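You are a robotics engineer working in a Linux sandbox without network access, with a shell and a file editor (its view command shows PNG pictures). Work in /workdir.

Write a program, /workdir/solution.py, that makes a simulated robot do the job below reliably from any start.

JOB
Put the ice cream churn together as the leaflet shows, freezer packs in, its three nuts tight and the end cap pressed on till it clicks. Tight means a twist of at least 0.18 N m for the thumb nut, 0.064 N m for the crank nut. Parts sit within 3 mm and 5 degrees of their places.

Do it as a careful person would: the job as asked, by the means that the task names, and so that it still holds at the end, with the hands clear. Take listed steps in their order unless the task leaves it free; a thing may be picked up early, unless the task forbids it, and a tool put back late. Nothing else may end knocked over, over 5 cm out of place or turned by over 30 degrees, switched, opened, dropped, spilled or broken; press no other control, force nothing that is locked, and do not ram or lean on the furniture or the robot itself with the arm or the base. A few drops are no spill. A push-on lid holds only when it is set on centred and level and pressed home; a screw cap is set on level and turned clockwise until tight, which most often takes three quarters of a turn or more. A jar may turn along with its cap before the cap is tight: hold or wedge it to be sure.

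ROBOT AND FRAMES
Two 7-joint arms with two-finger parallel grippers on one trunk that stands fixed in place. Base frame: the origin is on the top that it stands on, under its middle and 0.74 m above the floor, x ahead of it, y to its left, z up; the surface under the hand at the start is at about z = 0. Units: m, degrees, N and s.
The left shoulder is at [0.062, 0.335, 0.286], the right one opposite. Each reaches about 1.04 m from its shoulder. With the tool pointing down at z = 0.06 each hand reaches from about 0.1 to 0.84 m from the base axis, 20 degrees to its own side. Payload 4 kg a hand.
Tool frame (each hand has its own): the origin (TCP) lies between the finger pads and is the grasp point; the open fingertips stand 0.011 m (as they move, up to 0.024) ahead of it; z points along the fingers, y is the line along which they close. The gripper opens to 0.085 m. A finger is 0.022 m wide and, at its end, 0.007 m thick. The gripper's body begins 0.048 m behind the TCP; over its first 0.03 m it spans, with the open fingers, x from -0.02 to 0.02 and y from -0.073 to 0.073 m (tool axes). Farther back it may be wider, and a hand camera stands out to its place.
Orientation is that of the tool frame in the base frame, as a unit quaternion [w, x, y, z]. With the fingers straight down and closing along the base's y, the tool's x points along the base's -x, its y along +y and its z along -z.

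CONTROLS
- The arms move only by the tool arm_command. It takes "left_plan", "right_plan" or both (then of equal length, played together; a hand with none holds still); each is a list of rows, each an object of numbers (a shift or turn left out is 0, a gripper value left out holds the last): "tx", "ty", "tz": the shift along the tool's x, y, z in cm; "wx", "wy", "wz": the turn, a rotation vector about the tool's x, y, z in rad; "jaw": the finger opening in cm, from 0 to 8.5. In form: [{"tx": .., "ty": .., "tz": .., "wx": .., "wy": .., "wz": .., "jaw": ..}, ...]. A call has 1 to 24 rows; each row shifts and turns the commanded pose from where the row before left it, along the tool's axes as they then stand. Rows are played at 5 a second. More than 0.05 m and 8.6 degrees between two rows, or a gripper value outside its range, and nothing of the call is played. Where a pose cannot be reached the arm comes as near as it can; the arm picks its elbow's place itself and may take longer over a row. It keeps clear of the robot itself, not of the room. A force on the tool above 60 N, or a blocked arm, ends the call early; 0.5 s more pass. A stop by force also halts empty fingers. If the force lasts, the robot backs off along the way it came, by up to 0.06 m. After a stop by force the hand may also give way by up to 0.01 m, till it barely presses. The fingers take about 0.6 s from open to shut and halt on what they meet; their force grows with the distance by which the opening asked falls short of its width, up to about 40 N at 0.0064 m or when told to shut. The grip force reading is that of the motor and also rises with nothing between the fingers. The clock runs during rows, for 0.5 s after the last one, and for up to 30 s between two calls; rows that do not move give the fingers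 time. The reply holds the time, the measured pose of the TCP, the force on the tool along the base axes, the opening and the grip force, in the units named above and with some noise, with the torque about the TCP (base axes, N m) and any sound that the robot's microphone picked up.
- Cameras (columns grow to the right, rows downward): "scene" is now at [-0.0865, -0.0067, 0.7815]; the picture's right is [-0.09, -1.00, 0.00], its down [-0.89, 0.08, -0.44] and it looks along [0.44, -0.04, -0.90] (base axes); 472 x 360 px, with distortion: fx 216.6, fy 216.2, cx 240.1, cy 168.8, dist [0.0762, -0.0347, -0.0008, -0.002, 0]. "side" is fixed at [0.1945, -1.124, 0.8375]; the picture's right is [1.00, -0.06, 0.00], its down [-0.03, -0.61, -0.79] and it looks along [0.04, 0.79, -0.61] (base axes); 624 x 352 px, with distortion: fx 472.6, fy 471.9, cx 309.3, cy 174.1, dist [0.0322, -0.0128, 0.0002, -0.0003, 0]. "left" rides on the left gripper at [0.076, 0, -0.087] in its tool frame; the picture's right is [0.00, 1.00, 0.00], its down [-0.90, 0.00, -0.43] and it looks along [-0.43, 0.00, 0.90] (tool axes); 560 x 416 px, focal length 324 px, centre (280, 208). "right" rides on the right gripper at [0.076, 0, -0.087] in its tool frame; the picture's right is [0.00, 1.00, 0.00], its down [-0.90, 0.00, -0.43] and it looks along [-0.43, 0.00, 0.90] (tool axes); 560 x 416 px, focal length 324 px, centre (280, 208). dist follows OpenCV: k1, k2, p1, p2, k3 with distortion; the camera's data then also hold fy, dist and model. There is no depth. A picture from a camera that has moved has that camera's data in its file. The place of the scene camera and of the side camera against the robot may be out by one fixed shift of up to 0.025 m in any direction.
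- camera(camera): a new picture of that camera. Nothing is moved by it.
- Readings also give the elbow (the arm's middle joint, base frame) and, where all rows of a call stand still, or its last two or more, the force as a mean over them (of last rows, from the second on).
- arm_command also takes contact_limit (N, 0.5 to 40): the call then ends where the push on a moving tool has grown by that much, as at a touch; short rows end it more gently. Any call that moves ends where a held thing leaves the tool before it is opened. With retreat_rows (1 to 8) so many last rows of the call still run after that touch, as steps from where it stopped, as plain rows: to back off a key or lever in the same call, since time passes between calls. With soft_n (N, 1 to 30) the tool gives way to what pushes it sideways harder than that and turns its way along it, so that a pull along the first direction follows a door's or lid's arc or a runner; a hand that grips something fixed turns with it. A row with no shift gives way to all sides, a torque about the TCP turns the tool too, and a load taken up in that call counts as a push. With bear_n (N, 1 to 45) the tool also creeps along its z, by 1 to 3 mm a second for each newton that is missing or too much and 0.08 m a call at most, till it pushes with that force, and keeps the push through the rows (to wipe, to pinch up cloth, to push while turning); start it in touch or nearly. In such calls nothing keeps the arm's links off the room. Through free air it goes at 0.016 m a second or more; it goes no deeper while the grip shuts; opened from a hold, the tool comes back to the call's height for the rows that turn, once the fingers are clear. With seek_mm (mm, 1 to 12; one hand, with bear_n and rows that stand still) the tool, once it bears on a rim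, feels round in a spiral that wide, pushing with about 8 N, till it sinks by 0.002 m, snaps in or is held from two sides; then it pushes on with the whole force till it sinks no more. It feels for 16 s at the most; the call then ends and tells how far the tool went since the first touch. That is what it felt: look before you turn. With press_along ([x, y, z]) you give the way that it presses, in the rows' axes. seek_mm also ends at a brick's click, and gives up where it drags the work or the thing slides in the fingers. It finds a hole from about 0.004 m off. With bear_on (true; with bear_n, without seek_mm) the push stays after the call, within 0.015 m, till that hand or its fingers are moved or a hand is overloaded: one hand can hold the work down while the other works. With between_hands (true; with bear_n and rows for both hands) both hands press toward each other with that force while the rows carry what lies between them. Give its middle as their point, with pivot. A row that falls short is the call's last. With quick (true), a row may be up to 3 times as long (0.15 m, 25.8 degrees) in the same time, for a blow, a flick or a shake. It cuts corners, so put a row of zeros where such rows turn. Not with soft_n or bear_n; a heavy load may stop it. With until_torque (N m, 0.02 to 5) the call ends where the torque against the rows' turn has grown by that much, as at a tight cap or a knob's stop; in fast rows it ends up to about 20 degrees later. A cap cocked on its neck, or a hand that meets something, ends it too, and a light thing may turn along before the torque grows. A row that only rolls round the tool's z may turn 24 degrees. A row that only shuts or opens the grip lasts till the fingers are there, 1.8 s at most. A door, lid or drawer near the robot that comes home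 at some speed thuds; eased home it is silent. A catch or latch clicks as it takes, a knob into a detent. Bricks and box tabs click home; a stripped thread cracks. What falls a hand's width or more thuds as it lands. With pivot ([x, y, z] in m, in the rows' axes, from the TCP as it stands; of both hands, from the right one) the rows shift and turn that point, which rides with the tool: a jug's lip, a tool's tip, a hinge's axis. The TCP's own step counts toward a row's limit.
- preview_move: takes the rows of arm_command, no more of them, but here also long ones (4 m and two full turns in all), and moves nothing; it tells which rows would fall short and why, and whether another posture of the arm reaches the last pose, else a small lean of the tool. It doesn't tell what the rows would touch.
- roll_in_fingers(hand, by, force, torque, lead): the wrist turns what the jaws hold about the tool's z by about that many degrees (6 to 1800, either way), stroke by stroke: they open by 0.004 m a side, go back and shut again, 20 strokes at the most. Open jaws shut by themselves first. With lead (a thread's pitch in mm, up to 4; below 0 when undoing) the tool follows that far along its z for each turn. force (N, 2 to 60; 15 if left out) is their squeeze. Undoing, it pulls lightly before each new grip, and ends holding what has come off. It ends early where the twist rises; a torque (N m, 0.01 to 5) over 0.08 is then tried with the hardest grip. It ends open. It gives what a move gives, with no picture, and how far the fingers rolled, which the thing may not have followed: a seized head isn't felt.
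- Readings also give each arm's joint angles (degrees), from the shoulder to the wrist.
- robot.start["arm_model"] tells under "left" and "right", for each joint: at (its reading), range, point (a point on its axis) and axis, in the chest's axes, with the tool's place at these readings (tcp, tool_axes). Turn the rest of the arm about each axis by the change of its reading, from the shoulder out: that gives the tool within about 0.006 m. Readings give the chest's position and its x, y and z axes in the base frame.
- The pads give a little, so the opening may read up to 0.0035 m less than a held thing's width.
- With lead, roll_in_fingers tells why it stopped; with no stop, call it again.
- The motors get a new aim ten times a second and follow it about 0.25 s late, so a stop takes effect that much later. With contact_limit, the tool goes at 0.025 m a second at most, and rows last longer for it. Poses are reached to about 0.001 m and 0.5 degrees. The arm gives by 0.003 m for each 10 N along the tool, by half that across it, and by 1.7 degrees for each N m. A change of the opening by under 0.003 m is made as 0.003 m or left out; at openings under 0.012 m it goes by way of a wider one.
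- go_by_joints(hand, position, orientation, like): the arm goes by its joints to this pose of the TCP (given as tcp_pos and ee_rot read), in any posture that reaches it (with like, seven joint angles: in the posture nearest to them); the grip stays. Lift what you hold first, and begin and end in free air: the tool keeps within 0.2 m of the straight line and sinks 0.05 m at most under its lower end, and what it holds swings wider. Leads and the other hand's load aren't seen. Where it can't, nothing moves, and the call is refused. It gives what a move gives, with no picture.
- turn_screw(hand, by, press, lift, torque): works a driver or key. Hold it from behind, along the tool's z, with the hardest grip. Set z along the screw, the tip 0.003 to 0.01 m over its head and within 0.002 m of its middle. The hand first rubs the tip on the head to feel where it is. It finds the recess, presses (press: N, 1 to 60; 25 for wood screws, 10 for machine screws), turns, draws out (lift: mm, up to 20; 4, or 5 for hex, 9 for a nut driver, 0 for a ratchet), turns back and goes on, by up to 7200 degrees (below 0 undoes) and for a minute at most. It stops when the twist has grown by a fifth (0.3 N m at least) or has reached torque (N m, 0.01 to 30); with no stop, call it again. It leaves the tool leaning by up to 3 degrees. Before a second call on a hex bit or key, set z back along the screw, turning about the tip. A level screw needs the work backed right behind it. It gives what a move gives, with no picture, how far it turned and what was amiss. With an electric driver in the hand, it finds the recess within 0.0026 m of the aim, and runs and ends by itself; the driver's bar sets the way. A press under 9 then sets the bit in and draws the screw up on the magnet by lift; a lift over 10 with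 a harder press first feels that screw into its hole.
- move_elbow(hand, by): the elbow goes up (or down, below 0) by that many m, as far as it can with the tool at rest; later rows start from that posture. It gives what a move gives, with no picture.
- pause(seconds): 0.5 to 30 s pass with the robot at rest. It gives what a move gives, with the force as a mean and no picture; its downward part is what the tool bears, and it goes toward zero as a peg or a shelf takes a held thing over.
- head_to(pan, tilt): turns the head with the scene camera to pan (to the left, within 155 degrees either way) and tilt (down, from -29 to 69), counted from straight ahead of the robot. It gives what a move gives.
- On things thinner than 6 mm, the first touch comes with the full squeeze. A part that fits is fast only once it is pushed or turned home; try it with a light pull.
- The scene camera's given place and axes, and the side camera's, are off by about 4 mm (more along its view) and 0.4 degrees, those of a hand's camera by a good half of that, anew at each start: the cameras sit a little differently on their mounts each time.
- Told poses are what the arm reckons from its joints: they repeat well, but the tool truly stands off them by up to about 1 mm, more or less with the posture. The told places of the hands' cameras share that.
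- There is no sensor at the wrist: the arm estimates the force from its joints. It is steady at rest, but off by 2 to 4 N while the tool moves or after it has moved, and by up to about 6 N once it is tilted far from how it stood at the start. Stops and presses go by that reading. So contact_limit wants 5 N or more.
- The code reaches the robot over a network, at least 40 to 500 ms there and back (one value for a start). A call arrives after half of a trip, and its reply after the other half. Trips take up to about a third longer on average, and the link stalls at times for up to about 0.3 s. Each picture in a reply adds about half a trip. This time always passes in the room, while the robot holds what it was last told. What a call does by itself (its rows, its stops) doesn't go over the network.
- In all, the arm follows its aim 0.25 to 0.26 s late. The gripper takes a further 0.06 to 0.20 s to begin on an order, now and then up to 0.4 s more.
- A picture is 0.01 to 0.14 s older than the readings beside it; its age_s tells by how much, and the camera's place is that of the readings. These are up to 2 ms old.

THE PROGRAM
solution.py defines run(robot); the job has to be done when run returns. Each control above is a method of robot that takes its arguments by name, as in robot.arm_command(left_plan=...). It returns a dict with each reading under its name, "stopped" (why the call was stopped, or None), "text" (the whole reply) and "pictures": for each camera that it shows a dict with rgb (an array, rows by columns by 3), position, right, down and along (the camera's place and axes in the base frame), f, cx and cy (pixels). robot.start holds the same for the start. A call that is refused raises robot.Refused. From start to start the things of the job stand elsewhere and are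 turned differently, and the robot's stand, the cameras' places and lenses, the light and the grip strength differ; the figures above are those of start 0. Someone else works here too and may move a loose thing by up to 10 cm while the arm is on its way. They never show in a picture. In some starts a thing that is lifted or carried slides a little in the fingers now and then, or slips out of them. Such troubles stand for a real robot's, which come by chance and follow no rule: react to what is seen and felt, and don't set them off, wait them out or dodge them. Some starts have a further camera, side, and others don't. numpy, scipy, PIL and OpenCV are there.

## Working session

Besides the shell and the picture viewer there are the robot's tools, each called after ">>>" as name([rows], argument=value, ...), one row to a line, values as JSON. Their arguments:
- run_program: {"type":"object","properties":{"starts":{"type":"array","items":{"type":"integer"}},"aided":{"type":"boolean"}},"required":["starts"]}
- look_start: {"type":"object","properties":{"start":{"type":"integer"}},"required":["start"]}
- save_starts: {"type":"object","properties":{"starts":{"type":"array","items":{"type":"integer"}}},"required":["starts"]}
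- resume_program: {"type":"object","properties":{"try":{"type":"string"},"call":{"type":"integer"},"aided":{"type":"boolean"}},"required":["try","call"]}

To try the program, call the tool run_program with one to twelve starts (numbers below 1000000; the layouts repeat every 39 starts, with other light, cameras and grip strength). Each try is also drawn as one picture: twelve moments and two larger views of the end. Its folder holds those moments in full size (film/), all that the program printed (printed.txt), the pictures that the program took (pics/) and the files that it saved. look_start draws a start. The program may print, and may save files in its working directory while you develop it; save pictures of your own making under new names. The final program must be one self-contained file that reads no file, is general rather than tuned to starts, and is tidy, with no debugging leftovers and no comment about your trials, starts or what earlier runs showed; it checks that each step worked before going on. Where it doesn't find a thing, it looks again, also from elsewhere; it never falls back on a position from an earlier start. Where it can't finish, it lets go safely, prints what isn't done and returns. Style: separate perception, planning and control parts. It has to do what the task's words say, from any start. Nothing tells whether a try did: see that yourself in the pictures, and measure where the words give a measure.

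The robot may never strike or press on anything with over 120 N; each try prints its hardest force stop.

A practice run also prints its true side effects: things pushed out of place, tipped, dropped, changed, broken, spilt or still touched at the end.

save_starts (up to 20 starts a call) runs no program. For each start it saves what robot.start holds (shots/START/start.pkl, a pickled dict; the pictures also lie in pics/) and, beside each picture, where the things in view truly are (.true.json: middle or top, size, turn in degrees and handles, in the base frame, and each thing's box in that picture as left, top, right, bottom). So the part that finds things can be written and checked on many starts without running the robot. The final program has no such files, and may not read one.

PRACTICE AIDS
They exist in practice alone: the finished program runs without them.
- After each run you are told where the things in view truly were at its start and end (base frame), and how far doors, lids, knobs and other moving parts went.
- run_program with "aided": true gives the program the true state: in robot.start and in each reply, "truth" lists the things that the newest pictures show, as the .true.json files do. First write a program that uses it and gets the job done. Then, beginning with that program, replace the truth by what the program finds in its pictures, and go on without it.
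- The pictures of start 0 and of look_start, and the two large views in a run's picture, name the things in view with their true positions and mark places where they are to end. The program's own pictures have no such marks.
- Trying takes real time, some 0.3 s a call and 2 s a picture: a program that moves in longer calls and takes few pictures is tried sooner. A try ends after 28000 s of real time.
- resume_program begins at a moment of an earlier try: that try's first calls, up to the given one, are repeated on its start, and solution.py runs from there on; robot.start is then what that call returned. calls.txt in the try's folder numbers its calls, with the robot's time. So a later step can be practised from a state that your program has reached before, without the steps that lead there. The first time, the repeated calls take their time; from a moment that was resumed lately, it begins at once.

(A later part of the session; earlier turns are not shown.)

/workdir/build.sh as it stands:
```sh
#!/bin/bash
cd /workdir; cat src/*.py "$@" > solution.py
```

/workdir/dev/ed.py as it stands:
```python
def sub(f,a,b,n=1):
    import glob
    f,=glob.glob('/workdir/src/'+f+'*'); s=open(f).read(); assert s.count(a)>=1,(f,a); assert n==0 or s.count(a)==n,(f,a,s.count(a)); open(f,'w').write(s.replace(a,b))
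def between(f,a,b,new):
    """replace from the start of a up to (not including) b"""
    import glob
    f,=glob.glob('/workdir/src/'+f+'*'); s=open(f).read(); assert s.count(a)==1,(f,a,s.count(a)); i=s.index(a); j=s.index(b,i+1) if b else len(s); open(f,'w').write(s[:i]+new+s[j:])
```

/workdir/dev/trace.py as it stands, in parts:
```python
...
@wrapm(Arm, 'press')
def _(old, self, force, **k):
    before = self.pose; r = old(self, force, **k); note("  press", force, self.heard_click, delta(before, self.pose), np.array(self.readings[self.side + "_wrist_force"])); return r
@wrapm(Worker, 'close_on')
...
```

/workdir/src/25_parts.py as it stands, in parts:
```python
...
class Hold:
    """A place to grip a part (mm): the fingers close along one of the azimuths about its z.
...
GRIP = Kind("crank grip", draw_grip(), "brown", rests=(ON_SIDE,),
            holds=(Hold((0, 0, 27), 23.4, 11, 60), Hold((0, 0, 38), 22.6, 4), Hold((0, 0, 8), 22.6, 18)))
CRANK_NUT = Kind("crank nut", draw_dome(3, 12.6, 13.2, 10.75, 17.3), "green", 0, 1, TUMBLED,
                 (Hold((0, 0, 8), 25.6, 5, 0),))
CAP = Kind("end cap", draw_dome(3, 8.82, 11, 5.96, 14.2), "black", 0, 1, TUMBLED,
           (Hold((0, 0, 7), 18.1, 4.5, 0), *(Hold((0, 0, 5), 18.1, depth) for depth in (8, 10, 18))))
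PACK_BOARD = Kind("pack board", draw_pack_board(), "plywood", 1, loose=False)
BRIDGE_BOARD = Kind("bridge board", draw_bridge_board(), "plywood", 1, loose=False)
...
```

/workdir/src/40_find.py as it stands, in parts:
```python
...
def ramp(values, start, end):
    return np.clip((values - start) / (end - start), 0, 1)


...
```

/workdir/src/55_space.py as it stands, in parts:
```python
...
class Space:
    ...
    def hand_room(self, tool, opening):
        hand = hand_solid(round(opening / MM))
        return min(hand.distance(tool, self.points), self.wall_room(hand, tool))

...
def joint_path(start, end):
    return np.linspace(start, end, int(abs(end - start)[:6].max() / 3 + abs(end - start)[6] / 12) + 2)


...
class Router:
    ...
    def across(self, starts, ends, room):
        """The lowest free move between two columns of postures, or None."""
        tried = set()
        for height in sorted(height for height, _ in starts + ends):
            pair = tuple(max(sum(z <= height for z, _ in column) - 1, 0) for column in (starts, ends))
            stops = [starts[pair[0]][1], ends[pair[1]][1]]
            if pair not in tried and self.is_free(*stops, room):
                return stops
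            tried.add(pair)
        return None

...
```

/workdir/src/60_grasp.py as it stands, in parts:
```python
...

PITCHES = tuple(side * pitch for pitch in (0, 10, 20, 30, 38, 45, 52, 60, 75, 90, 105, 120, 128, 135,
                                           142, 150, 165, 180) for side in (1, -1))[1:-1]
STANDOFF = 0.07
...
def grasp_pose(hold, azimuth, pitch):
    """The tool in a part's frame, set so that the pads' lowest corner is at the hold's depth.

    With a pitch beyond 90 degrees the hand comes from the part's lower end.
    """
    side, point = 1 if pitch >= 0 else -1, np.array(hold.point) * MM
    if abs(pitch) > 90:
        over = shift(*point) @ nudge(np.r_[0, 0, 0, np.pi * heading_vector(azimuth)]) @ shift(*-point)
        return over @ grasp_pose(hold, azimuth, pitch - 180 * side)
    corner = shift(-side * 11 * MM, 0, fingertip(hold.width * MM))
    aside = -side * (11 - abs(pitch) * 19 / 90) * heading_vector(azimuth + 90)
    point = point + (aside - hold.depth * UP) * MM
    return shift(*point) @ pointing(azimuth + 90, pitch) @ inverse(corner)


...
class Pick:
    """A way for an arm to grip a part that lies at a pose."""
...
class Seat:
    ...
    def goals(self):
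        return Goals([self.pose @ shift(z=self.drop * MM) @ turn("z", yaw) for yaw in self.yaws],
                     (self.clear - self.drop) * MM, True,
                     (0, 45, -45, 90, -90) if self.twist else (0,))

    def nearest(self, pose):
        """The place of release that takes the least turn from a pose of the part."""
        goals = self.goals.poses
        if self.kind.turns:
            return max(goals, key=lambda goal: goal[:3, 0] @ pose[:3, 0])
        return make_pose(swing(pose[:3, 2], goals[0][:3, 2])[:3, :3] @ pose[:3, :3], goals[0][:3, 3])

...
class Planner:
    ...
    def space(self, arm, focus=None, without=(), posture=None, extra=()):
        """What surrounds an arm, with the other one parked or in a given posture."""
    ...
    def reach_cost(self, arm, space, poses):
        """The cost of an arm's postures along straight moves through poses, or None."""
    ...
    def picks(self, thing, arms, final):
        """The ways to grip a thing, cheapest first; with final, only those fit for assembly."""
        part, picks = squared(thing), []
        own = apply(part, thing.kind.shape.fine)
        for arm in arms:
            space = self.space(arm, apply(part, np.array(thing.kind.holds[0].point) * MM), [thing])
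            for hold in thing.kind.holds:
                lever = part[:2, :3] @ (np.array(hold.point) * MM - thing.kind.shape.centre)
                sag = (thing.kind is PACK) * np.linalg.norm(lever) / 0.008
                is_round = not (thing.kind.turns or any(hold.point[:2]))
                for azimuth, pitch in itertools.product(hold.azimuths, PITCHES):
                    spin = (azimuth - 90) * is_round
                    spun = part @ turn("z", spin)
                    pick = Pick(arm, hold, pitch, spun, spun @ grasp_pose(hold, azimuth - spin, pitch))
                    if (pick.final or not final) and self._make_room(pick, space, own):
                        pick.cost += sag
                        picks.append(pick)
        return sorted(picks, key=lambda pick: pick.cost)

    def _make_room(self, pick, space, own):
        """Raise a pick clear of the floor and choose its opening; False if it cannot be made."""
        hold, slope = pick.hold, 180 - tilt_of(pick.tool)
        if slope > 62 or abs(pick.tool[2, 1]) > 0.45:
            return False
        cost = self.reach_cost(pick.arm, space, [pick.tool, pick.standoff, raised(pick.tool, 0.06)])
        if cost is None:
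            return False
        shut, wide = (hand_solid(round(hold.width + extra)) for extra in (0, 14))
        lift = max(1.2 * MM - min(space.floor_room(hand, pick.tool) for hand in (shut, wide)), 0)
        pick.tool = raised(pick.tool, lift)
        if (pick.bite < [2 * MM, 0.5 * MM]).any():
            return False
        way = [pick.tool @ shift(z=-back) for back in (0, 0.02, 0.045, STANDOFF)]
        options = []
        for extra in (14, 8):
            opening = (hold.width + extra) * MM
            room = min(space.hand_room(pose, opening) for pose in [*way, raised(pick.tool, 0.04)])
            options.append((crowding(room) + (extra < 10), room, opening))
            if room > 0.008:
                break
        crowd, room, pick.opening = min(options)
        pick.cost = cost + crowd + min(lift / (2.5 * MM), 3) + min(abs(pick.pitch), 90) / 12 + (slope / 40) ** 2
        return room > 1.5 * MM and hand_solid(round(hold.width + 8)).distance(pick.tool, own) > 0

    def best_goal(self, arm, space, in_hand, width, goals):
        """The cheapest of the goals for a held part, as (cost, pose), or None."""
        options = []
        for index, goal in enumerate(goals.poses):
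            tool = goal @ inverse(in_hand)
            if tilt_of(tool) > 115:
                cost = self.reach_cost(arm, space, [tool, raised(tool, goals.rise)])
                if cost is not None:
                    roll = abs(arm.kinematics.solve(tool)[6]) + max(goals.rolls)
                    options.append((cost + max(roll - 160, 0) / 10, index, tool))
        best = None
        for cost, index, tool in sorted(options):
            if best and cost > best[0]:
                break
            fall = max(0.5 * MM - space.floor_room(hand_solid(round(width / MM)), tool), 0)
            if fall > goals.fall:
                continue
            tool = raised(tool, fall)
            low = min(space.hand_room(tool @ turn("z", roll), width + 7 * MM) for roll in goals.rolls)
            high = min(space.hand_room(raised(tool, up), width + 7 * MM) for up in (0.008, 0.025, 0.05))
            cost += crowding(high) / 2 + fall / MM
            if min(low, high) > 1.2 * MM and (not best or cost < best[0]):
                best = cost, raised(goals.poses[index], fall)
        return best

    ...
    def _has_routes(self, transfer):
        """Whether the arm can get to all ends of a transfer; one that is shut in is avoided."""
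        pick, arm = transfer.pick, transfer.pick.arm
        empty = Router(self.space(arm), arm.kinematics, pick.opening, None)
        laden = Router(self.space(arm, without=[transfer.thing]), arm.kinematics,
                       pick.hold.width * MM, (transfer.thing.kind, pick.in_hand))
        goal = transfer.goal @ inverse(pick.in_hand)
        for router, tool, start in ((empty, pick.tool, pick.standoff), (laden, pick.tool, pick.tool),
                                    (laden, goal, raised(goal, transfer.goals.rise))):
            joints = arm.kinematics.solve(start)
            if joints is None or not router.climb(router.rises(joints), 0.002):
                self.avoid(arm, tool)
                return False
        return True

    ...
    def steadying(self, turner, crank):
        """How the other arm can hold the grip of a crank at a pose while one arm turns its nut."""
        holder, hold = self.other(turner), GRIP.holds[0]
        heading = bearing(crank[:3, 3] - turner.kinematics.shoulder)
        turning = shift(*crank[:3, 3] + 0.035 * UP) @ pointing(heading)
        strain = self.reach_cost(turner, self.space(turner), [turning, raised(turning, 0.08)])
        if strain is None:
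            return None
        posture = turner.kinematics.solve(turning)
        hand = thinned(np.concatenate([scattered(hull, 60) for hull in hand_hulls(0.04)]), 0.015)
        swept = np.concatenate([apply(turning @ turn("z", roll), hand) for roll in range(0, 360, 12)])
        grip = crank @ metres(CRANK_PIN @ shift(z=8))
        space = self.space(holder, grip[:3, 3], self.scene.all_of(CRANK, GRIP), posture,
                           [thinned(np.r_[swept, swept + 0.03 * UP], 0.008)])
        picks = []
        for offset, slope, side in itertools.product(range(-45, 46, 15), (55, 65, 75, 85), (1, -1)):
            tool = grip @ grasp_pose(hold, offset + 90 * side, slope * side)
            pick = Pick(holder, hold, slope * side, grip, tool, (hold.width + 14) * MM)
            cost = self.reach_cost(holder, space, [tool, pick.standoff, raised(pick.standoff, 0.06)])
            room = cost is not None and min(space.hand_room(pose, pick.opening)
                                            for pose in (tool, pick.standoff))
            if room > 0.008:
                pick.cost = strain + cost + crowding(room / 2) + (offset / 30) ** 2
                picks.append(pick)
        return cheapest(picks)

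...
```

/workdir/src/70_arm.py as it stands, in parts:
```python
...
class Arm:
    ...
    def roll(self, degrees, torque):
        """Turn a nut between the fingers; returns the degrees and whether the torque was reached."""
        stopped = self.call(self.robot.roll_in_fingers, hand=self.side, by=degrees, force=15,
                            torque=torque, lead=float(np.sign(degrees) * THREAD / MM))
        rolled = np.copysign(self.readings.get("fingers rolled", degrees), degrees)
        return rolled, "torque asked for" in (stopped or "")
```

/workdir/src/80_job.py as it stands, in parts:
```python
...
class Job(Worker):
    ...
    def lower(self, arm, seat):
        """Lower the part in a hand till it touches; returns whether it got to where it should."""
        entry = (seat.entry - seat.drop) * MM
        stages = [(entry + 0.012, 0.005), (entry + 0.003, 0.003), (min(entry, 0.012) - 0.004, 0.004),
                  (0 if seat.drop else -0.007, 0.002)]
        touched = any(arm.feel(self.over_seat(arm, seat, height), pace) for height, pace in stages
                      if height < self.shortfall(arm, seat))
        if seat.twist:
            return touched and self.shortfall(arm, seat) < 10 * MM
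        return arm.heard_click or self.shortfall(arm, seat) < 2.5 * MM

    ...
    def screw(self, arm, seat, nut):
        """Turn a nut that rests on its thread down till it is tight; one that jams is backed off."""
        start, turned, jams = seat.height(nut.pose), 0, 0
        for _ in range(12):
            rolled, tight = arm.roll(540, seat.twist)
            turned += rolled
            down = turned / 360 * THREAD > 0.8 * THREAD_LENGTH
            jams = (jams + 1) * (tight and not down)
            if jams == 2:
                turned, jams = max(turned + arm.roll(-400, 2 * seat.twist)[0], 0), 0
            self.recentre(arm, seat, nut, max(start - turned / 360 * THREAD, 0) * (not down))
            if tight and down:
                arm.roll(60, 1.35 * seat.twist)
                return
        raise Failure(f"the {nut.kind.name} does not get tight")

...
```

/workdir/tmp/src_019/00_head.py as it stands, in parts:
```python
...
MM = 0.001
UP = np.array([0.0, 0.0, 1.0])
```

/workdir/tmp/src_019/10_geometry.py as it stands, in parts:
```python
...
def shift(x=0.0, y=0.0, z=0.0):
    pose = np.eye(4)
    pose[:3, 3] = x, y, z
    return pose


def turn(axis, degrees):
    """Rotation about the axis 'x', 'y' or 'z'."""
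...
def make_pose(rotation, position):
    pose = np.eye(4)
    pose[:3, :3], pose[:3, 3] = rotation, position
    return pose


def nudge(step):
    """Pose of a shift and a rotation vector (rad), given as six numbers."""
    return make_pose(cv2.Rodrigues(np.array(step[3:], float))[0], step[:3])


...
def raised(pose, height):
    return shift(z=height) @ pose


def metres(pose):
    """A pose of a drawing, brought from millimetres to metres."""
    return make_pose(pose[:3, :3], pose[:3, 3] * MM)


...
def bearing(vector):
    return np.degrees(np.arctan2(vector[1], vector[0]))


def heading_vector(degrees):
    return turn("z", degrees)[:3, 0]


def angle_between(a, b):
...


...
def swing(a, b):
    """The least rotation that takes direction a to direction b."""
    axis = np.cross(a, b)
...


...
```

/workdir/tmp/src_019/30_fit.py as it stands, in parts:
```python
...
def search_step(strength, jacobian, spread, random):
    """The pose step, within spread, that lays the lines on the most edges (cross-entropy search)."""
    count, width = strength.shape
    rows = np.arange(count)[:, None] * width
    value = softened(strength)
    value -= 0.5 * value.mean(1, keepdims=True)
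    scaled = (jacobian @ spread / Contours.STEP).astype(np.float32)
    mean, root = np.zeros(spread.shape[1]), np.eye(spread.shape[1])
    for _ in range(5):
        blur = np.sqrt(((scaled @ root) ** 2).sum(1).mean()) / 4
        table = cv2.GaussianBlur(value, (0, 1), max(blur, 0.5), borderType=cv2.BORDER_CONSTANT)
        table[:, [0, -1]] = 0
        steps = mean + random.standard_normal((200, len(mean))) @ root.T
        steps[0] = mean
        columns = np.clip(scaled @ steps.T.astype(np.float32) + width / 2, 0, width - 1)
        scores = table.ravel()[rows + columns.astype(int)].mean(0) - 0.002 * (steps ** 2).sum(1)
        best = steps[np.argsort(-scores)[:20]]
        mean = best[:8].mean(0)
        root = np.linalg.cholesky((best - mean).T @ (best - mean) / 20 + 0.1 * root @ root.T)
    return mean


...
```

```bash
cd /workdir; cat src/00_head.py src/40_find.py src/45_scene.py
```

```text
"""Assemble the ice cream churn of the leaflet with two arms and their hand cameras.

The file has five parts: geometry and shapes, perception (pictures to poses), planning (poses
to grasps, views and paths), control (moves of the arms) and the job itself.
Lengths are in metres and angles in degrees, except in part drawings, which are in millimetres.
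"""
import itertools
from contextlib import contextmanager, nullcontext
from dataclasses import dataclass, replace
from functools import lru_cache, partial

import cv2
import numpy as np
from scipy.spatial import ConvexHull, cKDTree
from scipy.spatial.transform import Rotation

MM = 0.001
UP = np.array([0.0, 0.0, 1.0])


# ======================================================================================
# Perception: finding things by colour, outline and edges
# ======================================================================================

def ramp(values, start, end):
    return np.clip((values - start) / (end - start), 0, 1)


def neutral(a, b):
    return ramp(a + b, -0.14, -0.28) * ramp(a + b, -0.8, -0.65)


COLOURS = {
    "wood": lambda a, b, light, dip: ramp(np.hypot(a + 0.03, b), 0.2, 0.13),
    "print": lambda a, b, light, dip: ramp(np.hypot(a + 0.03, b), 0.13, 0.2),
    "plywood": lambda a, b, light, dip: ramp(a - b, -0.035, -0.07) * ramp(np.hypot(a, b), 0.2, 0.14),
    "grey": lambda a, b, light, dip: neutral(a, b),
    "pale": lambda a, b, light, dip: neutral(a, b) * ramp(light, -0.7, -0.3),
    "black": lambda a, b, light, dip: neutral(a - 0.08, b) * ramp(light, -0.2, -0.5)
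    * ramp(dip, 0.15, 0.4),
    "brown": lambda a, b, light, dip: ramp(1.5 * a - 0.5 * b, 0.05, 0.11) * ramp(a - b, 0.3, 0.2)
    * ramp(dip, 0.0, 0.15),
    "red": lambda a, b, light, dip: ramp(a - b, 0.2, 0.4),
    "yellow": lambda a, b, light, dip: ramp(b - a, 0.22, 0.42) * ramp(a, -0.3, -0.2),
    "green": lambda a, b, light, dip: ramp(a, -0.25, -0.45) * ramp(b - 0.25 * a, -0.04, 0.06),
    "blue": lambda a, b, light, dip: ramp(a + b, -0.5, -0.75) * ramp(b - 0.25 * a, -0.16, -0.24),
    "teal": lambda a, b, light, dip: ramp(a, -0.35, -0.5) * ramp(abs(b - 0.25 * a + 0.11), 0.11, 0.07),
}


def tones(rgb):
    """Red against green, green against blue and brightness, all as logarithms."""
    logs = np.log(cv2.GaussianBlur(rgb.astype(np.float32), (0, 0), 0.6) + 4)
    return cv2.transform(logs, np.float32([[1, -1, 0], [0, 1, -1], [1 / 3, 1 / 3, 1 / 3]]))


def table_tint(views):
    """The commonest warm tint in pictures of the table, which sets a camera's white balance."""
    tints = np.concatenate([tones(view.rgb)[::4, ::4, :2].reshape(-1, 2) for view in views])
    counts, a, b = np.histogram2d(*tints.T, bins=50, range=[(0.1, 0.45), (0.1, 0.45)])
    row, column = np.unravel_index(cv2.GaussianBlur(counts, (0, 0), 2).argmax(), counts.shape)
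    return np.median(tints[np.linalg.norm(tints - [a[row], b[column]], axis=1) < 0.04], axis=0)


@lru_cache(maxsize=60)
def colour_map(view, colour):
    """How much each pixel of a view has a colour, from 0 to 1, measured against the table."""
    a, b, light = cv2.split(tones(view.rgb) - np.float32([*view.tint, 0]))
    wood = np.hypot(a + 0.04, b) < 0.1
    light -= np.median(light[wood] if wood.mean() > 0.02 else light)
    width = int(0.035 * view.focal / max(view.eye[2] - 0.02, 0.1)) | 1
    dip = cv2.morphologyEx(light, cv2.MORPH_BLACKHAT, np.ones((width, width), np.uint8))
    return COLOURS[colour](a, b, light, dip).astype(np.float32)


def fill_hulls(size, outlines):
    mask = np.zeros(size, np.uint8)
    for outline in outlines:
        corners = (np.clip(outline, -2000, 2000) * 16).astype(np.int32)
        cv2.fillConvexPoly(mask, cv2.convexHull(corners), 1, shift=4)
    return mask


def silhouette(view, hulls, grow=0):
    """Mask of convex point sets in a view."""
    ahead = [hull for hull in hulls if view.local(hull)[:, 2].max() > 0.02]
    mask = fill_hulls(view.rgb.shape[:2], [view.project(hull) for hull in ahead])
    return cv2.dilate(mask, np.ones((2 * grow + 1, 2 * grow + 1), np.uint8))


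def hulls_of(shape, pose):
    return [apply(pose, hull) for hull in shape.hulls]


class Grid:
    """Square cells in a level plane about a middle point; columns run along x and rows along y."""

    def __init__(self, middle, half, cell):
        counts = np.ceil(np.broadcast_to(half, 2) / cell).astype(int)
        self.cell, self.size = cell, tuple(2 * counts[::-1] + 1)
        self.corner = np.array(middle, float) - np.r_[counts * cell, 0]

    def point(self, row, column):
        return self.corner + np.array([column, row, 0]) * self.cell

    def peak(self, values):
        return self.point(*np.unravel_index(values.argmax(), values.shape))

    def _mapping(self, view):
        rays = view.camera[:3, :3].T @ np.c_[np.eye(3)[:, :2] * self.cell, self.corner - view.eye]
        return np.r_[rays[:2] * view.focal + np.outer(view.centre, rays[2]), rays[2:]]

    def sample(self, view, image):
        """An image of a view, laid onto the plane."""
        return cv2.warpPerspective(image, self._mapping(view), self.size[::-1],
                                   flags=cv2.INTER_LINEAR | cv2.WARP_INVERSE_MAP)

    def show(self, view, values):
        """Values of the cells as they appear in a view."""
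        return cv2.warpPerspective(values, self._mapping(view), view.rgb.shape[1::-1])

    def shadow(self, hulls, eye):
        """The cells that convex point sets cover as seen from the eye."""
        rays = [hull - eye for hull in hulls]
        cast = [eye + ray * (self.corner[2] - eye[2]) / np.minimum(ray[:, 2:], -0.02)
                for ray in rays]
        return fill_hulls(self.size, [(hull - self.corner)[:, :2] / self.cell for hull in cast])


class Evidence:
    """Where a colour shows in some views, within the table and beside known bodies."""

    def __init__(self, colour, views, hulls, grid, table):
        self.views = list(views)
        self.open = {view: (grid.show(view, table) > silhouette(view, hulls + view.robot, 2))
                     .astype(np.float32) for view in views}
        self.colour = {view: colour_map(view, colour) * self.open[view] for view in views}

    def share(self, grid):
        """For each cell, the share of the views that show the colour there."""
        seen = sum(grid.sample(view, self.open[view]) for view in self.views)
        return sum(grid.sample(view, self.colour[view]) for view in self.views) / (seen + 0.3)

    def best_views(self, points, count):
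        """The nearest views among those that show most of the points."""
        def merit(view):
            pixels = view.project(points)
            column, row = pixels[view.frames(pixels)].astype(int).T
            distance = np.linalg.norm(points.mean(0) - view.eye)
            return self.open[view][row, column].sum() / len(points) / distance
        merits = {view: merit(view) for view in self.views}
        ranked = sorted(self.views, key=merits.get, reverse=True)
        return [view for view in ranked[:count] if merits[view] > 0.15 * merits[ranked[0]]]

    def match(self, patch, pose, views):
        """How well a patch is filled with the colour, less how much of it spills round the patch."""
        totals = np.zeros((2, 2))
        for view in views:
            inside = silhouette(view, hulls_of(patch, pose))
            near, far = (cv2.dilate(inside, np.ones((n, n), np.uint8)) for n in (3, 9))
            for total, mask in zip(totals, (inside > 0, far > near)):
                seen = max(self.open[view][mask].sum(), 0.5 * mask.sum())
                total += self.colour[view][mask].sum(), seen
        filled, spilt = totals[:, 0] / (totals[:, 1] + 15)
        return filled - spilt


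@dataclass(eq=False)
class Thing:
    kind: Kind
    pose: np.ndarray
    score: float = 0.0

    @property
    def body(self):
        return self.kind.shape, self.pose

    @property
    def middle(self):
        return apply(self.pose, self.kind.shape.middle)


@lru_cache(maxsize=None)
def attitudes(kind):
    """The rotations in which a kind is looked for."""
    step = 15 if kind.shape.radius < 0.08 else 6
    found = []
    for rest in kind.rests:
        period = 360 if abs(rest[2, 2]) < 0.999 else 360 // kind.turns if kind.turns else 1
        found += [turn("z", yaw) @ rest for yaw in range(0, period, step if kind.turns else 20)]
    return found


def leaning_poses():
    """Poses in the tub of a shaft with its foot on the socket, in the can or beside the can."""
    for foot, height, rim, offsets in ((0, 25, 37, (0,)), (28, 16, 37, range(120, 241, 30)),
                                       (62, FLOOR, 79, range(-75, 76, 25))):
        for angle, offset in itertools.product(range(0, 360, 15), offsets):
            start = foot * heading_vector(angle + offset) + height * UP
            axis = rim * heading_vector(angle) + 128 * UP - start
            yield metres(shift(*start) @ turn("z", bearing(axis)) @ turn("y", angle_between(axis, UP)))


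def lowest(shape, pose):
    return apply(pose, shape.corners)[:, 2].min()


def set_on(shape, pose, level):
    return raised(pose, level - lowest(shape, pose))


def centred(shape, attitude, point):
    """The pose of a shape in an attitude with its middle at a point."""
    return shift(*point - apply(attitude, shape.middle)) @ attitude


def guess_poses(kind, evidence, spot, level):
    """Poses near a spot, best first, in which the kind's outline covers the most of its colour."""
    patch = kind.patch
    slack = 0.01 + 0.8 * np.linalg.norm((patch.high - patch.low)[:2]) / 2
    cell = np.clip(patch.radius / 25, 0.8 * MM, 4 * MM)
    views = evidence.best_views(spot + 0.5 * np.r_[np.eye(3), -np.eye(3)] * slack, 3)
    if not views:
        return []
    stamp = Grid(spot, 1.2 * patch.radius, cell)
    window = Grid(spot, 1.2 * patch.radius + slack, cell)
    fields = [window.sample(view, evidence.colour[view] - 0.4 * evidence.open[view])
              for view in views]
    guesses = []
    for attitude in attitudes(kind):
        pose = set_on(kind.shape, centred(patch, attitude, spot), level)
        hulls = hulls_of(patch, pose)
        votes = sum(cv2.matchTemplate(values, stamp.shadow(hulls, view.eye).astype(np.float32),
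                                      cv2.TM_CCORR) for view, values in zip(views, fields))
        offset = window.peak(votes) - stamp.corner
        guesses.append((votes.max(), shift(*offset) @ pose))
    return [pose for _, pose in sorted(guesses, key=lambda guess: -guess[0])]


class Scene:
    """What is known to be on the table."""

    MIDDLE, HALF = np.array([0.32, 0.0, 0.0]), np.array([0.42, 0.9])
    SURE, LIKELY = 0.5, 0.42

    def __init__(self):
        self.things, self.clutter, self.ghosts = [], [], []
        self.grid = Grid(self.MIDDLE, self.HALF, 3 * MM)
        self.table = np.ones(self.grid.size, np.uint8)

    def all_of(self, *kinds):
        return [thing for thing in self.things if thing.kind in kinds]

    @property
    def wall(self):
        """How far ahead the wall is, before which the leaflet stands."""
        return min((leaflet.middle[0] + 0.09 for leaflet in self.all_of(LEAFLET)), default=0.7)

    def floor(self, points):
        """Height of the table or of a board under points."""
        heights = np.zeros(points.shape[:-1])
        for board in self.all_of(*BOARDS):
            local = apply(inverse(board.pose), points)[..., :2]
            heights[(abs(local) < board.kind.shape.high[:2]).all(-1)] = BOARD * MM
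        return heights

    def is_level(self, point, radius):
        """Whether no edge of a board runs within radius of a point."""
        ring = np.array([heading_vector(angle) for angle in range(0, 360, 30)])
        return np.ptp(self.floor(point + radius * ring)) == 0

    def on_table(self, point, radius):
        """Whether the table goes on for radius all round a point."""
        ring = point + radius * np.array([heading_vector(angle) for angle in range(0, 360, 45)])
        cells = ((ring - self.grid.corner)[:, 1::-1] / self.grid.cell).astype(int)
        inside = (cells >= 0).all() and (cells < self.grid.size).all()
        return inside and self.table[tuple(cells.T)].all()

    def evidence(self, colour, views):
        """Evidence of a colour beside the known things; a board hides only other boards."""
        hulls = [hull for thing in self.things
                 for hull in hulls_of(*thing.body)[thing.kind in BOARDS and colour != "plywood":]]
        return Evidence(colour, views, hulls + self.clutter, self.grid, self.table)

    def outline_table(self, views):
        """Find how far the table goes and where cloth lies on it."""
        wood = (self.evidence("wood", views).share(self.grid) > 0.6).astype(np.uint8)
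        wood = cv2.morphologyEx(wood, cv2.MORPH_OPEN, np.ones((9, 9), np.uint8))
        hull = fill_hulls(self.grid.size, [np.argwhere(wood)[:, ::-1]])
        self.table = cv2.erode(hull, np.ones((5, 5), np.uint8))
        cloth = (self.evidence("teal", views).share(self.grid) > 0.45).astype(np.uint8)
        cloth = cv2.dilate(cv2.erode(cloth, np.ones((9, 9), np.uint8)), np.ones((13, 13), np.uint8))
        for outline in cv2.findContours(cloth, cv2.RETR_EXTERNAL, cv2.CHAIN_APPROX_SIMPLE)[0]:
            foot = np.array([self.grid.point(row, column) for column, row in outline[:, 0]])
            self.clutter.append(np.r_[foot, 0.8 * foot + 0.2 * foot.mean(0) + 0.04 * UP])

    def spots(self, kind, evidence, near, reach):
        """Likely places of a kind: where its colour shows from all sides at its height."""
        patch, cell = kind.patch, self.grid.cell
        size = np.clip(np.sort(np.ptp(patch.hulls[0], axis=0))[1], 0.015, 0.2) / cell
        allowed = self.table
        if near is not None:
            centre = ((near - self.grid.corner)[:2] / cell).astype(int).tolist()
            allowed = allowed & cv2.circle(0 * allowed, centre, int(reach / cell), 1, -1)
        found = []
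        for height in {round(apply(set_on(kind.shape, rest, 0.004), patch.middle)[2] / 0.015)
                       for rest in kind.rests}:
            grid = Grid(self.MIDDLE + 0.015 * height * UP, self.HALF, cell)
            share = evidence.share(grid) ** 2
            blobs = cv2.GaussianBlur(share, (0, 0), size / 4)
            blobs = (blobs - 0.7 * kind.loose * cv2.blur(share, (int(3 * size),) * 2)) * allowed
            for _ in range(5):
                row, column = np.unravel_index(blobs.argmax(), blobs.shape)
                found.append((blobs[row, column], grid.point(row, column)))
                cv2.circle(blobs, (int(column), int(row)), int(size + patch.radius / cell / 2), 0, -1)
        found.sort(key=lambda spot: -spot[0])
        spots = []
        for value, point in found:
            if value > max(0.2 * found[0][0], 0.02) and all(
                    np.linalg.norm(point - other) > 0.02 for other in spots):
                spots.append(point)
        return spots[:6]

    def settle(self, shape, pose):
        """The pose in which a shape comes to rest if it only tips and sinks."""
        centre = apply(pose, shape.centre)
        points = apply(pose, np.r_[shape.corners, shape.surface]) - centre
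        points = points[points[:, 2] < points[:, 2].min() + 0.022]
        points = points[::len(points) // 900 + 1]
        axes = np.array([heading_vector(angle) for angle in range(0, 360, 15)] + [np.zeros(3)])
        tip, step = np.eye(3), np.radians(2)
        for _ in range(40):
            tips = Rotation.from_rotvec(axes * step).as_matrix() @ tip
            moved = points @ tips.transpose(0, 2, 1)
            heights = (self.floor(centre + moved) - moved[..., 2]).max(1)
            if heights.min() < heights[-1] - 1e-6:
                tip = tips[heights.argmin()]
            elif (step := step / 2) < 0.002:
                break
        pose = make_pose(tip, np.r_[centre[:2], heights.min()]) @ shift(*-centre) @ pose
        return levelled(pose) if tilt_of(pose) < 2 else pose

    def resting(self, kind, pose):
        """Distinct poses near a given one in which a thing can rest."""
        if not kind.loose or kind is TUB:
            return [set_on(kind.shape, levelled(pose), 0)]
        poses = [set_on(kind.shape, levelled(pose), perch * MM) for perch in kind.perches
                 if tilt_of(pose) < 20]
        level = self.is_level(apply(pose, kind.shape.middle), kind.shape.radius + 0.004)
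        for x, y in [(0, 0)] + [(3, 3), (-3, 3), (3, -3), (-3, -3)] * (not level):
            rest = self.settle(kind.shape, shift(x * MM, y * MM) @ pose)
            rest = shift(-x * MM, -y * MM) @ rest
            if all(abs(rest - other)[2] @ [10, 10, 0, 400] > 1 for other in poses):
                poses.append(rest)
        return poses

    def judge(self, kind, pose, evidence, views, spread):
        """Fit a thing to the views and give it a score for its colour and its edges."""
        blockers = [thing.body for thing in self.things
                    if thing.kind.loose and gap(thing.pose, pose) < 0.25]
        fit = fit_shape(kind.shape, pose, views, spread, blockers)
        mirrors = kind is SHAFT and tilt_of(pose) < 60
        match = max(evidence.match(kind.patch, fit.pose, views), mirrors * fit.support)
        return Thing(kind, fit.pose, np.sqrt(match * fit.support) - 0.02 * tilt_of(fit.pose) / 90)

    def refine(self, kind, pose, evidence, views):
        """The thing that fits the views best near a pose; resting poses are preferred."""
        slack = np.clip(kind.shape.radius / 15, 3 * MM, 8 * MM)
        lean = np.clip(0.3 / kind.shape.radius, 2, 10)
        spin = min(lean, 8) if kind.turns or tilt_of(pose) > 10 else 0.01
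        free = self.judge(kind, pose, evidence, views, freedom(slack, slack, lean, spin))
        options = [free] * (kind.loose and kind is not TUB and len(views) > 1)
        starts = [free.pose, pose] if tilt_of(pose) < 1 and tilt_of(free.pose) > 5 else [free.pose]
        for rest in [rest for start in starts for rest in self.resting(kind, start)]:
            loose = 0.01 if tilt_of(rest) < 1 else 1
            spread = freedom(slack, loose * 0.7 * MM, loose * 2, spin)
            options.append(self.judge(kind, rest, evidence, views, spread))
            options[-1].score += 0.03
        return max(options, key=lambda option: option.score)

    def guesses(self, kind, evidence, near, reach):
        """Rough poses for a kind, each with the views that show it best."""
        guesses, spots = [], self.spots(kind, evidence, near, reach)
        if kind is TUB:
            poses = [shift(*(a + b)[:2] / 2) @ turn("z", bearing(a - b))
                     for a, b in itertools.combinations(spots, 2)
                     if abs(np.linalg.norm(a - b) - gap(*STUDS) * MM) < 0.03]
            return [(pose, evidence.best_views(apply(pose, kind.shape.coarse), 3)) for pose in poses]
        for spot in spots:
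            level = self.floor(spot) * kind.loose
            poses = guess_poses(kind, evidence, spot, level)
            if poses and not kind.loose:
                poses = guess_poses(kind, evidence, apply(poses[0], kind.patch.middle), level)
            kept = []
            for pose in poses:
                alike = sum(np.allclose(pose[2, :3], other[2, :3]) for other in kept)
                if alike < 2 and not (kind is SHAFT and tilt_of(pose) < 20):
                    kept.append(pose)
            for pose in kept[:7]:
                if views := evidence.best_views(apply(pose, kind.patch.surface[::20]), 3):
                    match = evidence.match(kind.patch, pose, views) - 0.04 * tilt_of(pose) / 90
                    guesses.append((match, pose, views))
        guesses.sort(key=lambda guess: -guess[0])
        return [guess[1:] for guess in guesses[:6] if guess[0] > max(0.6 * guesses[0][0], 0.15)]

    def shaft_in(self, tub, evidence):
        """The best sighting of a shaft that has fallen into a tub and leans on a rim."""
        views = sorted(evidence.views, key=lambda view: angle_between(
            view.camera[:3, 2], tub.middle - view.eye))[:3]
        spread = freedom(4 * MM, 3 * MM, 3, 3)
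        options = sorted((self.judge(SHAFT, tub.pose @ pose, evidence, views, spread)
                          for pose in leaning_poses()), key=lambda option: -option.score)
        best = max((self.judge(SHAFT, option.pose, evidence, views, spread)
                    for option in options[:5]), key=lambda option: option.score)
        return replace(best, score=best.score - 0.06)

    def find(self, kind, views, near=None, reach=0.13):
        """The best sighting of a thing of a kind that is not among the known ones, or None."""
        evidence = self.evidence(kind.colour, views)
        guesses = self.guesses(kind, evidence, near, reach)
        for board in self.all_of(PACK_BOARD) * (kind is SHAFT):
            pose = raised(board.pose @ metres(STAND), kind.perches[0] * MM)
            guesses.append((pose, evidence.best_views(apply(pose, kind.shape.surface[::20]), 3)))
        sightings = [self.refine(kind, pose, evidence, seen) for pose, seen in guesses if seen]
        if kind is SHAFT and all(thing.score < 0.6 for thing in sightings):
            sightings += [self.shaft_in(tub, evidence) for tub in self.all_of(TUB)]
        for thing, ghost in itertools.product(sightings, self.ghosts):
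            thing.score -= 0.1 * (ghost.kind is kind and gap(ghost.pose, thing.pose) < 0.015)
        return max(sightings, key=lambda thing: thing.score, default=None)

    def stock(self, views):
        """Add all that the views show and that is not known yet; doubtful things go last."""
        for least in (0.55, self.LIKELY):
            for kind in SEARCH_ORDER:
                for _ in range(kind.count - len(self.all_of(kind))):
                    thing = self.find(kind, views)
                    small = kind.shape.radius < 0.05
                    if not thing or thing.score < (least if small else self.LIKELY):
                        break
                    self.things.append(thing)
        for board, bridge in itertools.product(self.all_of(BRIDGE_BOARD), self.all_of(BRIDGE)):
            if apply(inverse(board.pose), bridge.middle)[1] < 0:
                board.pose = board.pose @ turn("z", 180)

    def tumbled(self, thing, evidence, views):
        """A compact thing in the attitude that fits the views best at its place."""
        kind, level = thing.kind, self.floor(thing.middle)
        poses = [set_on(kind.shape, centred(kind.shape, attitude, thing.middle), level)
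                 for attitude in attitudes(kind)]
        spread = freedom(2.5 * MM, 1 * MM, 4, 8)
        options = sorted((self.judge(kind, pose, evidence, views, spread) for pose in poses),
                         key=lambda option: -option.score)
        best = max((self.refine(kind, option.pose, evidence, views) for option in options[:3]),
                   key=lambda option: option.score)
        return best if best.score > thing.score + 0.02 else thing

    def update(self, thing, views, reach=0.13):
        """Look for a known thing at its pose, then round it; returns whether it was seen."""
        self.things.remove(thing)
        evidence = self.evidence(thing.kind.colour, views)
        seen = self.refine(thing.kind, thing.pose, evidence, views)
        if seen.score < 0.62 or gap(seen.pose, thing.pose) > 4 * MM:
            other = self.find(thing.kind, views, thing.middle, reach)
            seen = other if other and other.score > seen.score else seen
        if thing.kind.compact:
            seen = self.tumbled(seen, evidence, views)
        self.things.append(thing)
        expected = np.linalg.norm(seen.middle - thing.middle) < 4 * MM
        if seen.score < (self.LIKELY if expected else self.SURE):
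            return False
        thing.pose, thing.score = seen.pose, seen.score
        return True


def fit_in_hand(kind, hold, pose, view, blockers):
    """Fit a gripped part, which can have slid and swung between the pads."""
    axes = view.tool[:3, :3]
    pivot = apply(pose, kind.shape.middle if kind.compact else np.array(hold.point) * MM)
    free_spin = kind.turns and (len(hold.azimuths) > 4 or kind is BRIDGE)

    def fit(swung, wider):
        start = shift(*pivot) @ nudge(np.r_[0, 0, 0, np.radians(swung) * axes[:, 1]])
        start = start @ shift(*-pivot) @ pose
        lever = apply(start, kind.shape.middle) - pivot
        spins = np.c_[axes[:, :2], start[:3, 2]] * np.radians([0.5, 3, 2 if free_spin else 0.2])
        spread = np.block([[axes * [2 * MM, 0.3 * MM, 2 * MM], np.cross(spins.T, lever).T],
                           [np.zeros((3, 3)), spins]])
        return fit_shape(kind.shape, start, [view], wider * spread, blockers)

    best = fit(0, 1)
    others = [fit(0, 3)]
    if kind.compact:
        others += [fit(swung, 2) for swung in range(20, 360, 20)]
    elif max(best.support, others[0].support) < 0.58:
        others += [fit(swung, 2) for swung in (12, -12, 24, -24, 36, -36, 48, -48)]
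    other = max(others, key=lambda other: other.support)
    return other if other.support > best.support + 0.06 else best
```

```bash
cd /workdir/dev; cat > e2.py <<'EOF'
from ed import *
sub('25','''Hold((0, 0, 38), 22.6, 4), Hold((0, 0, 8), 22.6, 18)))''','''Hold((0, 0, 38), 22.6, 4),
                   Hold((0, 0, 8), 22.6, 18)))''')
sub('25','''(Hold((0, 0, 7), 18.1, 4.5, 0), *(Hold''','''(Hold((0, 0, 7), 18.1, 4.5, 0),
            *(Hold''')
sub('30','"""The pose step, within spread, that lays the lines on the most edges (cross-entropy search)."""','"""A cross-entropy search for the step within spread that lays the lines on the most edges."""')
sub('40','''ramp(a - b, -0.035, -0.07) * ramp(np.hypot''','''ramp(a - b, -0.035, -0.07)
    * ramp(np.hypot''')
sub('40','''ramp(a, -0.35, -0.5) * ramp(abs''','''ramp(a, -0.35, -0.5)
    * ramp(abs''')
sub('40','less how much of it spills round the patch.','less how much spills round it.')
sub('40','''            yield metres(shift(*start) @ turn("z", bearing(axis)) @ turn("y", angle_between(axis, UP)))''',
'''            lean = turn("z", bearing(axis)) @ turn("y", angle_between(axis, UP))
            yield metres(shift(*start) @ lean)''')
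sub('45','''                cv2.circle(blobs, (int(column), int(row)), int(size + patch.radius / cell / 2), 0, -1)''',
'''                cv2.circle(blobs, (int(column), int(row)), apart, 0, -1)''')
sub('45','''        allowed = self.table
''','''        allowed, apart = self.table, int(size + patch.radius / cell / 2)
''')
sub('55','''    return np.linspace(start, end, int(abs(end - start)[:6].max() / 3 + abs(end - start)[6] / 12) + 2)''',
'''    turns = abs(end - start)
    return np.linspace(start, end, int(turns[:6].max() / 3 + turns[6] / 12) + 2)''')
sub('55','''- 1, 0) for column in (starts, ends))''','''- 1, 0)
                         for column in (starts, ends))''')
sub('60','''PITCHES = tuple(side * pitch for pitch in (0, 10, 20, 30, 38, 45, 52, 60, 75, 90, 105, 120, 128, 135,
                                           142, 150, 165, 180) for side in (1, -1))[1:-1]''',
'''PITCHES = tuple(side * pitch for pitch in (0, 10, 20, 30, 38, 45, 52, 60, 75, 90, 105, 120, 128,
                                           135, 142, 150, 165, 180) for side in (1, -1))[1:-1]''')
sub('60','''        over = shift(*point) @ nudge(np.r_[0, 0, 0, np.pi * heading_vector(azimuth)]) @ shift(*-point)
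        return over @ grasp_pose(hold, azimuth, pitch - 180 * side)''',
'''        over = nudge(np.r_[0, 0, 0, np.pi * heading_vector(azimuth)])
        return shift(*point) @ over @ shift(*-point) @ grasp_pose(hold, azimuth, pitch - 180 * side)''')
sub('60','''        return make_pose(swing(pose[:3, 2], goals[0][:3, 2])[:3, :3] @ pose[:3, :3], goals[0][:3, 3])''',
'''        upright = swing(pose[:3, 2], goals[0][:3, 2]) @ pose
        return make_pose(upright[:3, :3], goals[0][:3, 3])''')
sub('60','''                    pick = Pick(arm, hold, pitch, spun, spun @ grasp_pose(hold, azimuth - spin, pitch))''',
'''                    tool = spun @ grasp_pose(hold, azimuth - spin, pitch)
                    pick = Pick(arm, hold, pitch, spun, tool)''')
sub('60','''        pick.cost = cost + crowd + min(lift / (2.5 * MM), 3) + min(abs(pick.pitch), 90) / 12 + (slope / 40) ** 2''',
'''        lean = min(abs(pick.pitch), 90) / 12 + (slope / 40) ** 2
        pick.cost = cost + crowd + min(lift / (2.5 * MM), 3) + lean''')
sub('60','''            low = min(space.hand_room(tool @ turn("z", roll), width + 7 * MM) for roll in goals.rolls)
            high = min(space.hand_room(raised(tool, up), width + 7 * MM) for up in (0.008, 0.025, 0.05))''',
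'''            low = min(space.hand_room(tool @ turn("z", roll), opening) for roll in goals.rolls)
            high = min(space.hand_room(raised(tool, up), opening) for up in (0.008, 0.025, 0.05))''')
sub('60','''        best = None
        for cost, index, tool in sorted(options):''','''        best, opening = None, width + 7 * MM
        for cost, index, tool in sorted(options):''')
sub('60','''        for router, tool, start in ((empty, pick.tool, pick.standoff), (laden, pick.tool, pick.tool),
''','''        for router, tool, start in ((empty, pick.tool, pick.standoff),
                                    (laden, pick.tool, pick.tool),
''')
sub('60','''turn("z", roll), hand) for roll in range(0, 360, 12)])''','''turn("z", roll), hand)
                                for roll in range(0, 360, 12)])''')
sub('60','''            cost = self.reach_cost(holder, space, [tool, pick.standoff, raised(pick.standoff, 0.06)])''',
'''            way = [tool, pick.standoff, raised(pick.standoff, 0.06)]
            cost = self.reach_cost(holder, space, way)''')
sub('60','''min(space.hand_room(pose, pick.opening)
                                            for pose in (tool, pick.standoff))''','''min(space.hand_room(pose, pick.opening) for pose in way[:2])''')
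sub('70','"""Turn a nut between the fingers; returns the degrees and whether the torque was reached."""','"""Turn a nut between the fingers; returns the degrees and whether it got that tight."""')
sub('80','''(entry + 0.003, 0.003), (min(entry, 0.012) - 0.004, 0.004),
                  (0 if''','''(entry + 0.003, 0.003),
                  (min(entry, 0.012) - 0.004, 0.004), (0 if''')
sub('80','"""Turn a nut that rests on its thread down till it is tight; one that jams is backed off."""','"""Turn a nut down its thread till it is tight; one that jams is backed off."""')
EOF
python e2.py; cd ..; awk 'length>100{print FILENAME":"FNR": "$0}' src/*.py; cat src/*.py > tmp/chk.py; python -m pyflakes tmp/chk.py 2>&1 | head; python -c "import ast;ast.parse(open('tmp/chk.py').read())"; sleep 480; cat tmp/ma.txt tmp/mb.txt | cut -c1-200
```

```text
src/45_scene.py:151:             return [(pose, evidence.best_views(apply(pose, kind.shape.coarse), 3)) for pose in poses]
python3.13: No module named pyflakes
11 freezer pack ok [] [] [] relays 1 slow 22
```

```bash
cd /workdir/dev; python - <<'EOF'
from ed import *
sub('45','''kind.shape.coarse), 3)) for pose in poses]''','''kind.shape.coarse), 3))
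                    for pose in poses]''')
EOF
for i in $(seq 56); do grep -q fails ../tmp/ma.txt && grep -q fails ../tmp/mb.txt && break; sleep 10; done; cat ../tmp/ma.txt ../tmp/mb.txt | cut -c1-200
```

```text
32 freezer pack ok [] [] [] relays 2 slow 18
fails 0 of 20 runs; cpu [63, 61, 77, 44, 47, 65, 47, 56, 56, 61, 58, 95, 62, 98, 101, 99, 120, 77, 71, 46]
11 freezer pack ok [] [] [] relays 1 slow 22
31 freezer pack ok [] [] [] relays 2 slow 16
fails 0 of 18 runs; cpu [61, 50, 52, 39, 50, 95, 67, 78, 63, 67, 58, 74, 82, 69, 90, 106, 69, 56]
```

```bash
cd /workdir; ./build.sh dev/trace.py; ls runs/019_start93/state1[5-9]*; echo /workdir/runs/019_start93/state15.pkl > tmp/resume.txt; sed -n '398,402p' runs/019_start93/calls.txt | cut -c1-150
```

```text
runs/019_start93/state15.pkl
runs/019_start93/state15r.pkl
runs/019_start93/state16.pkl
runs/019_start93/state17.pkl
runs/019_start93/state18.pkl
runs/019_start93/state18r.pkl
runs/019_start93/state18rr.pkl
runs/019_start93/state18rrr.pkl
398 1384.2 s arm_command
399 1386.0 s arm_command
400 1386.4 s camera
401 1389.7 s arm_command
402 1394.6 s go_by_joints
```

>>> resume_program(try="019_start93", call=400)

```text
start 93: the program ran to its end; ended at 1452 s after 28 calls; force stops 0; side effects: none; picture: runs/020_start93/film.png
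truly, at the start (base frame, m): churn tub middle [0.244, 0.166, 0.084], turned 177.0 degrees; cream can middle [0.399, 0.491, 0.067], turned 178.0 degrees; dasher shaft middle [0.412, 0.35, 0.101], turned -90.0 degrees; paddle middle [0.19, -0.11, 0.022], turned -45.0 degrees; paddle middle [0.29, -0.11, 0.022], turned -45.0 degrees; paddle middle [0.453, -0.107, 0.02], turned 101.0 degrees; can lid middle [0.171, 0.453, 0.019], turned -86.0 degrees; freezer pack middle [0.17, 0.35, 0.063], turned -90.0 degrees; freezer pack middle [0.414, 0.231, 0.027], turned 80.0 degrees; freezer pack middle [0.261, 0.506, 0.063], turned 173.0 degrees; freezer pack middle [0.299, 0.45, 0.063], turned 93.0 degrees; bridge middle [0.29, -0.015, 0.022], turned 0.0 degrees; bushing middle [0.175, -0.185, 0.017], turned -90.0 degrees; crank middle [0.324, -0.236, 0.04], turned 90.0 degrees; crank grip middle [0.261, -0.241, 0.031], turned 62.0 degrees; thumb nut middle [0.073, 0.418, 0.007], turned 8.0 degrees
truly, at the end (base frame, m): churn tub middle [0.244, 0.167, 0.084], turned 177.0 degrees; cream can middle [0.245, 0.167, 0.071], turned 40.0 degrees; dasher shaft middle [0.244, 0.167, 0.107], turned -138.0 degrees; paddle middle [0.244, 0.167, 0.077], turned -47.0 degrees; paddle middle [0.244, 0.167, 0.049], turned -47.0 degrees; paddle middle [0.244, 0.167, 0.105], turned 133.0 degrees; can lid middle [0.245, 0.167, 0.135], turned -104.0 degrees; freezer pack middle [0.198, 0.124, 0.067], turned 132.0 degrees; freezer pack middle [0.286, 0.121, 0.067], turned 42.0 degrees; freezer pack middle [0.29, 0.209, 0.067], turned 133.0 degrees; freezer pack middle [0.202, 0.213, 0.067], turned 43.0 degrees; bridge middle [0.244, 0.167, 0.153], turned -3.0 degrees; bushing middle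 [0.244, 0.167, 0.158], turned -64.0 degrees; crank middle [0.531, 0.519, 0.032], turned 100.0 degrees; crank grip middle [0.261, -0.241, 0.031], turned 62.0 degrees; thumb nut middle [0.14, 0.172, 0.164], turned 106.0 degrees
Stopped, because _() takes 3 positional arguments but 4 were given. Not fitted: crank, crank grip, crank nut, end cap.
0 troubles
```

```bash
cd /workdir; sed -i 's/^def _(old, self, force, \*\*k):/def _(old, self, force, *a, **k):/; s/r = old(self, force, \*\*k)/r = old(self, force, *a, **k)/' dev/trace.py; ./build.sh dev/trace.py
```

```text
(no output)
```

>>> resume_program(try="019_start93", call=400)

```text
start 93: the program ran to its end; ended at 2346 s after 297 calls; force stops 0; side effects: none; picture: runs/021_start93/film.png
truly, at the start (base frame, m): churn tub middle [0.244, 0.166, 0.084], turned 177.0 degrees; cream can middle [0.399, 0.491, 0.067], turned 178.0 degrees; dasher shaft middle [0.412, 0.35, 0.101], turned -90.0 degrees; paddle middle [0.19, -0.11, 0.022], turned -45.0 degrees; paddle middle [0.29, -0.11, 0.022], turned -45.0 degrees; paddle middle [0.453, -0.107, 0.02], turned 101.0 degrees; can lid middle [0.171, 0.453, 0.019], turned -86.0 degrees; freezer pack middle [0.17, 0.35, 0.063], turned -90.0 degrees; freezer pack middle [0.414, 0.231, 0.027], turned 80.0 degrees; freezer pack middle [0.261, 0.506, 0.063], turned 173.0 degrees; freezer pack middle [0.299, 0.45, 0.063], turned 93.0 degrees; bridge middle [0.29, -0.015, 0.022], turned 0.0 degrees; bushing middle [0.175, -0.185, 0.017], turned -90.0 degrees; crank middle [0.324, -0.236, 0.04], turned 90.0 degrees; crank grip middle [0.261, -0.241, 0.031], turned 62.0 degrees; thumb nut middle [0.073, 0.418, 0.007], turned 8.0 degrees
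truly, at the end (base frame, m): churn tub middle [0.244, 0.167, 0.084], turned 177.0 degrees; cream can middle [0.243, 0.166, 0.071], turned 40.0 degrees; dasher shaft middle [0.244, 0.167, 0.107], turned -139.0 degrees; can lid middle [0.244, 0.167, 0.135], turned -105.0 degrees; freezer pack middle [0.198, 0.124, 0.067], turned 132.0 degrees; freezer pack middle [0.286, 0.121, 0.067], turned 42.0 degrees; freezer pack middle [0.29, 0.209, 0.067], turned 133.0 degrees; freezer pack middle [0.202, 0.213, 0.067], turned 43.0 degrees; bridge middle [0.244, 0.167, 0.153], turned -3.0 degrees; bushing middle [0.244, 0.168, 0.158], turned -63.0 degrees; crank middle [0.271, 0.191, 0.198], turned 41.0 degrees; crank grip middle [0.297, 0.214, 0.196], turned 49.0 degrees; thumb nut middle [0.14, 0.172, 0.164], turned 107.0 degrees; thumb nut middle [0.348, 0.163, 0.164], turned -54.0 degrees; crank nut middle [0.245, 0.168, 0.195], turned -60.0 degrees; end cap middle [0.298, 0.214, 0.227], turned -84.0 degrees
12 troubles
```

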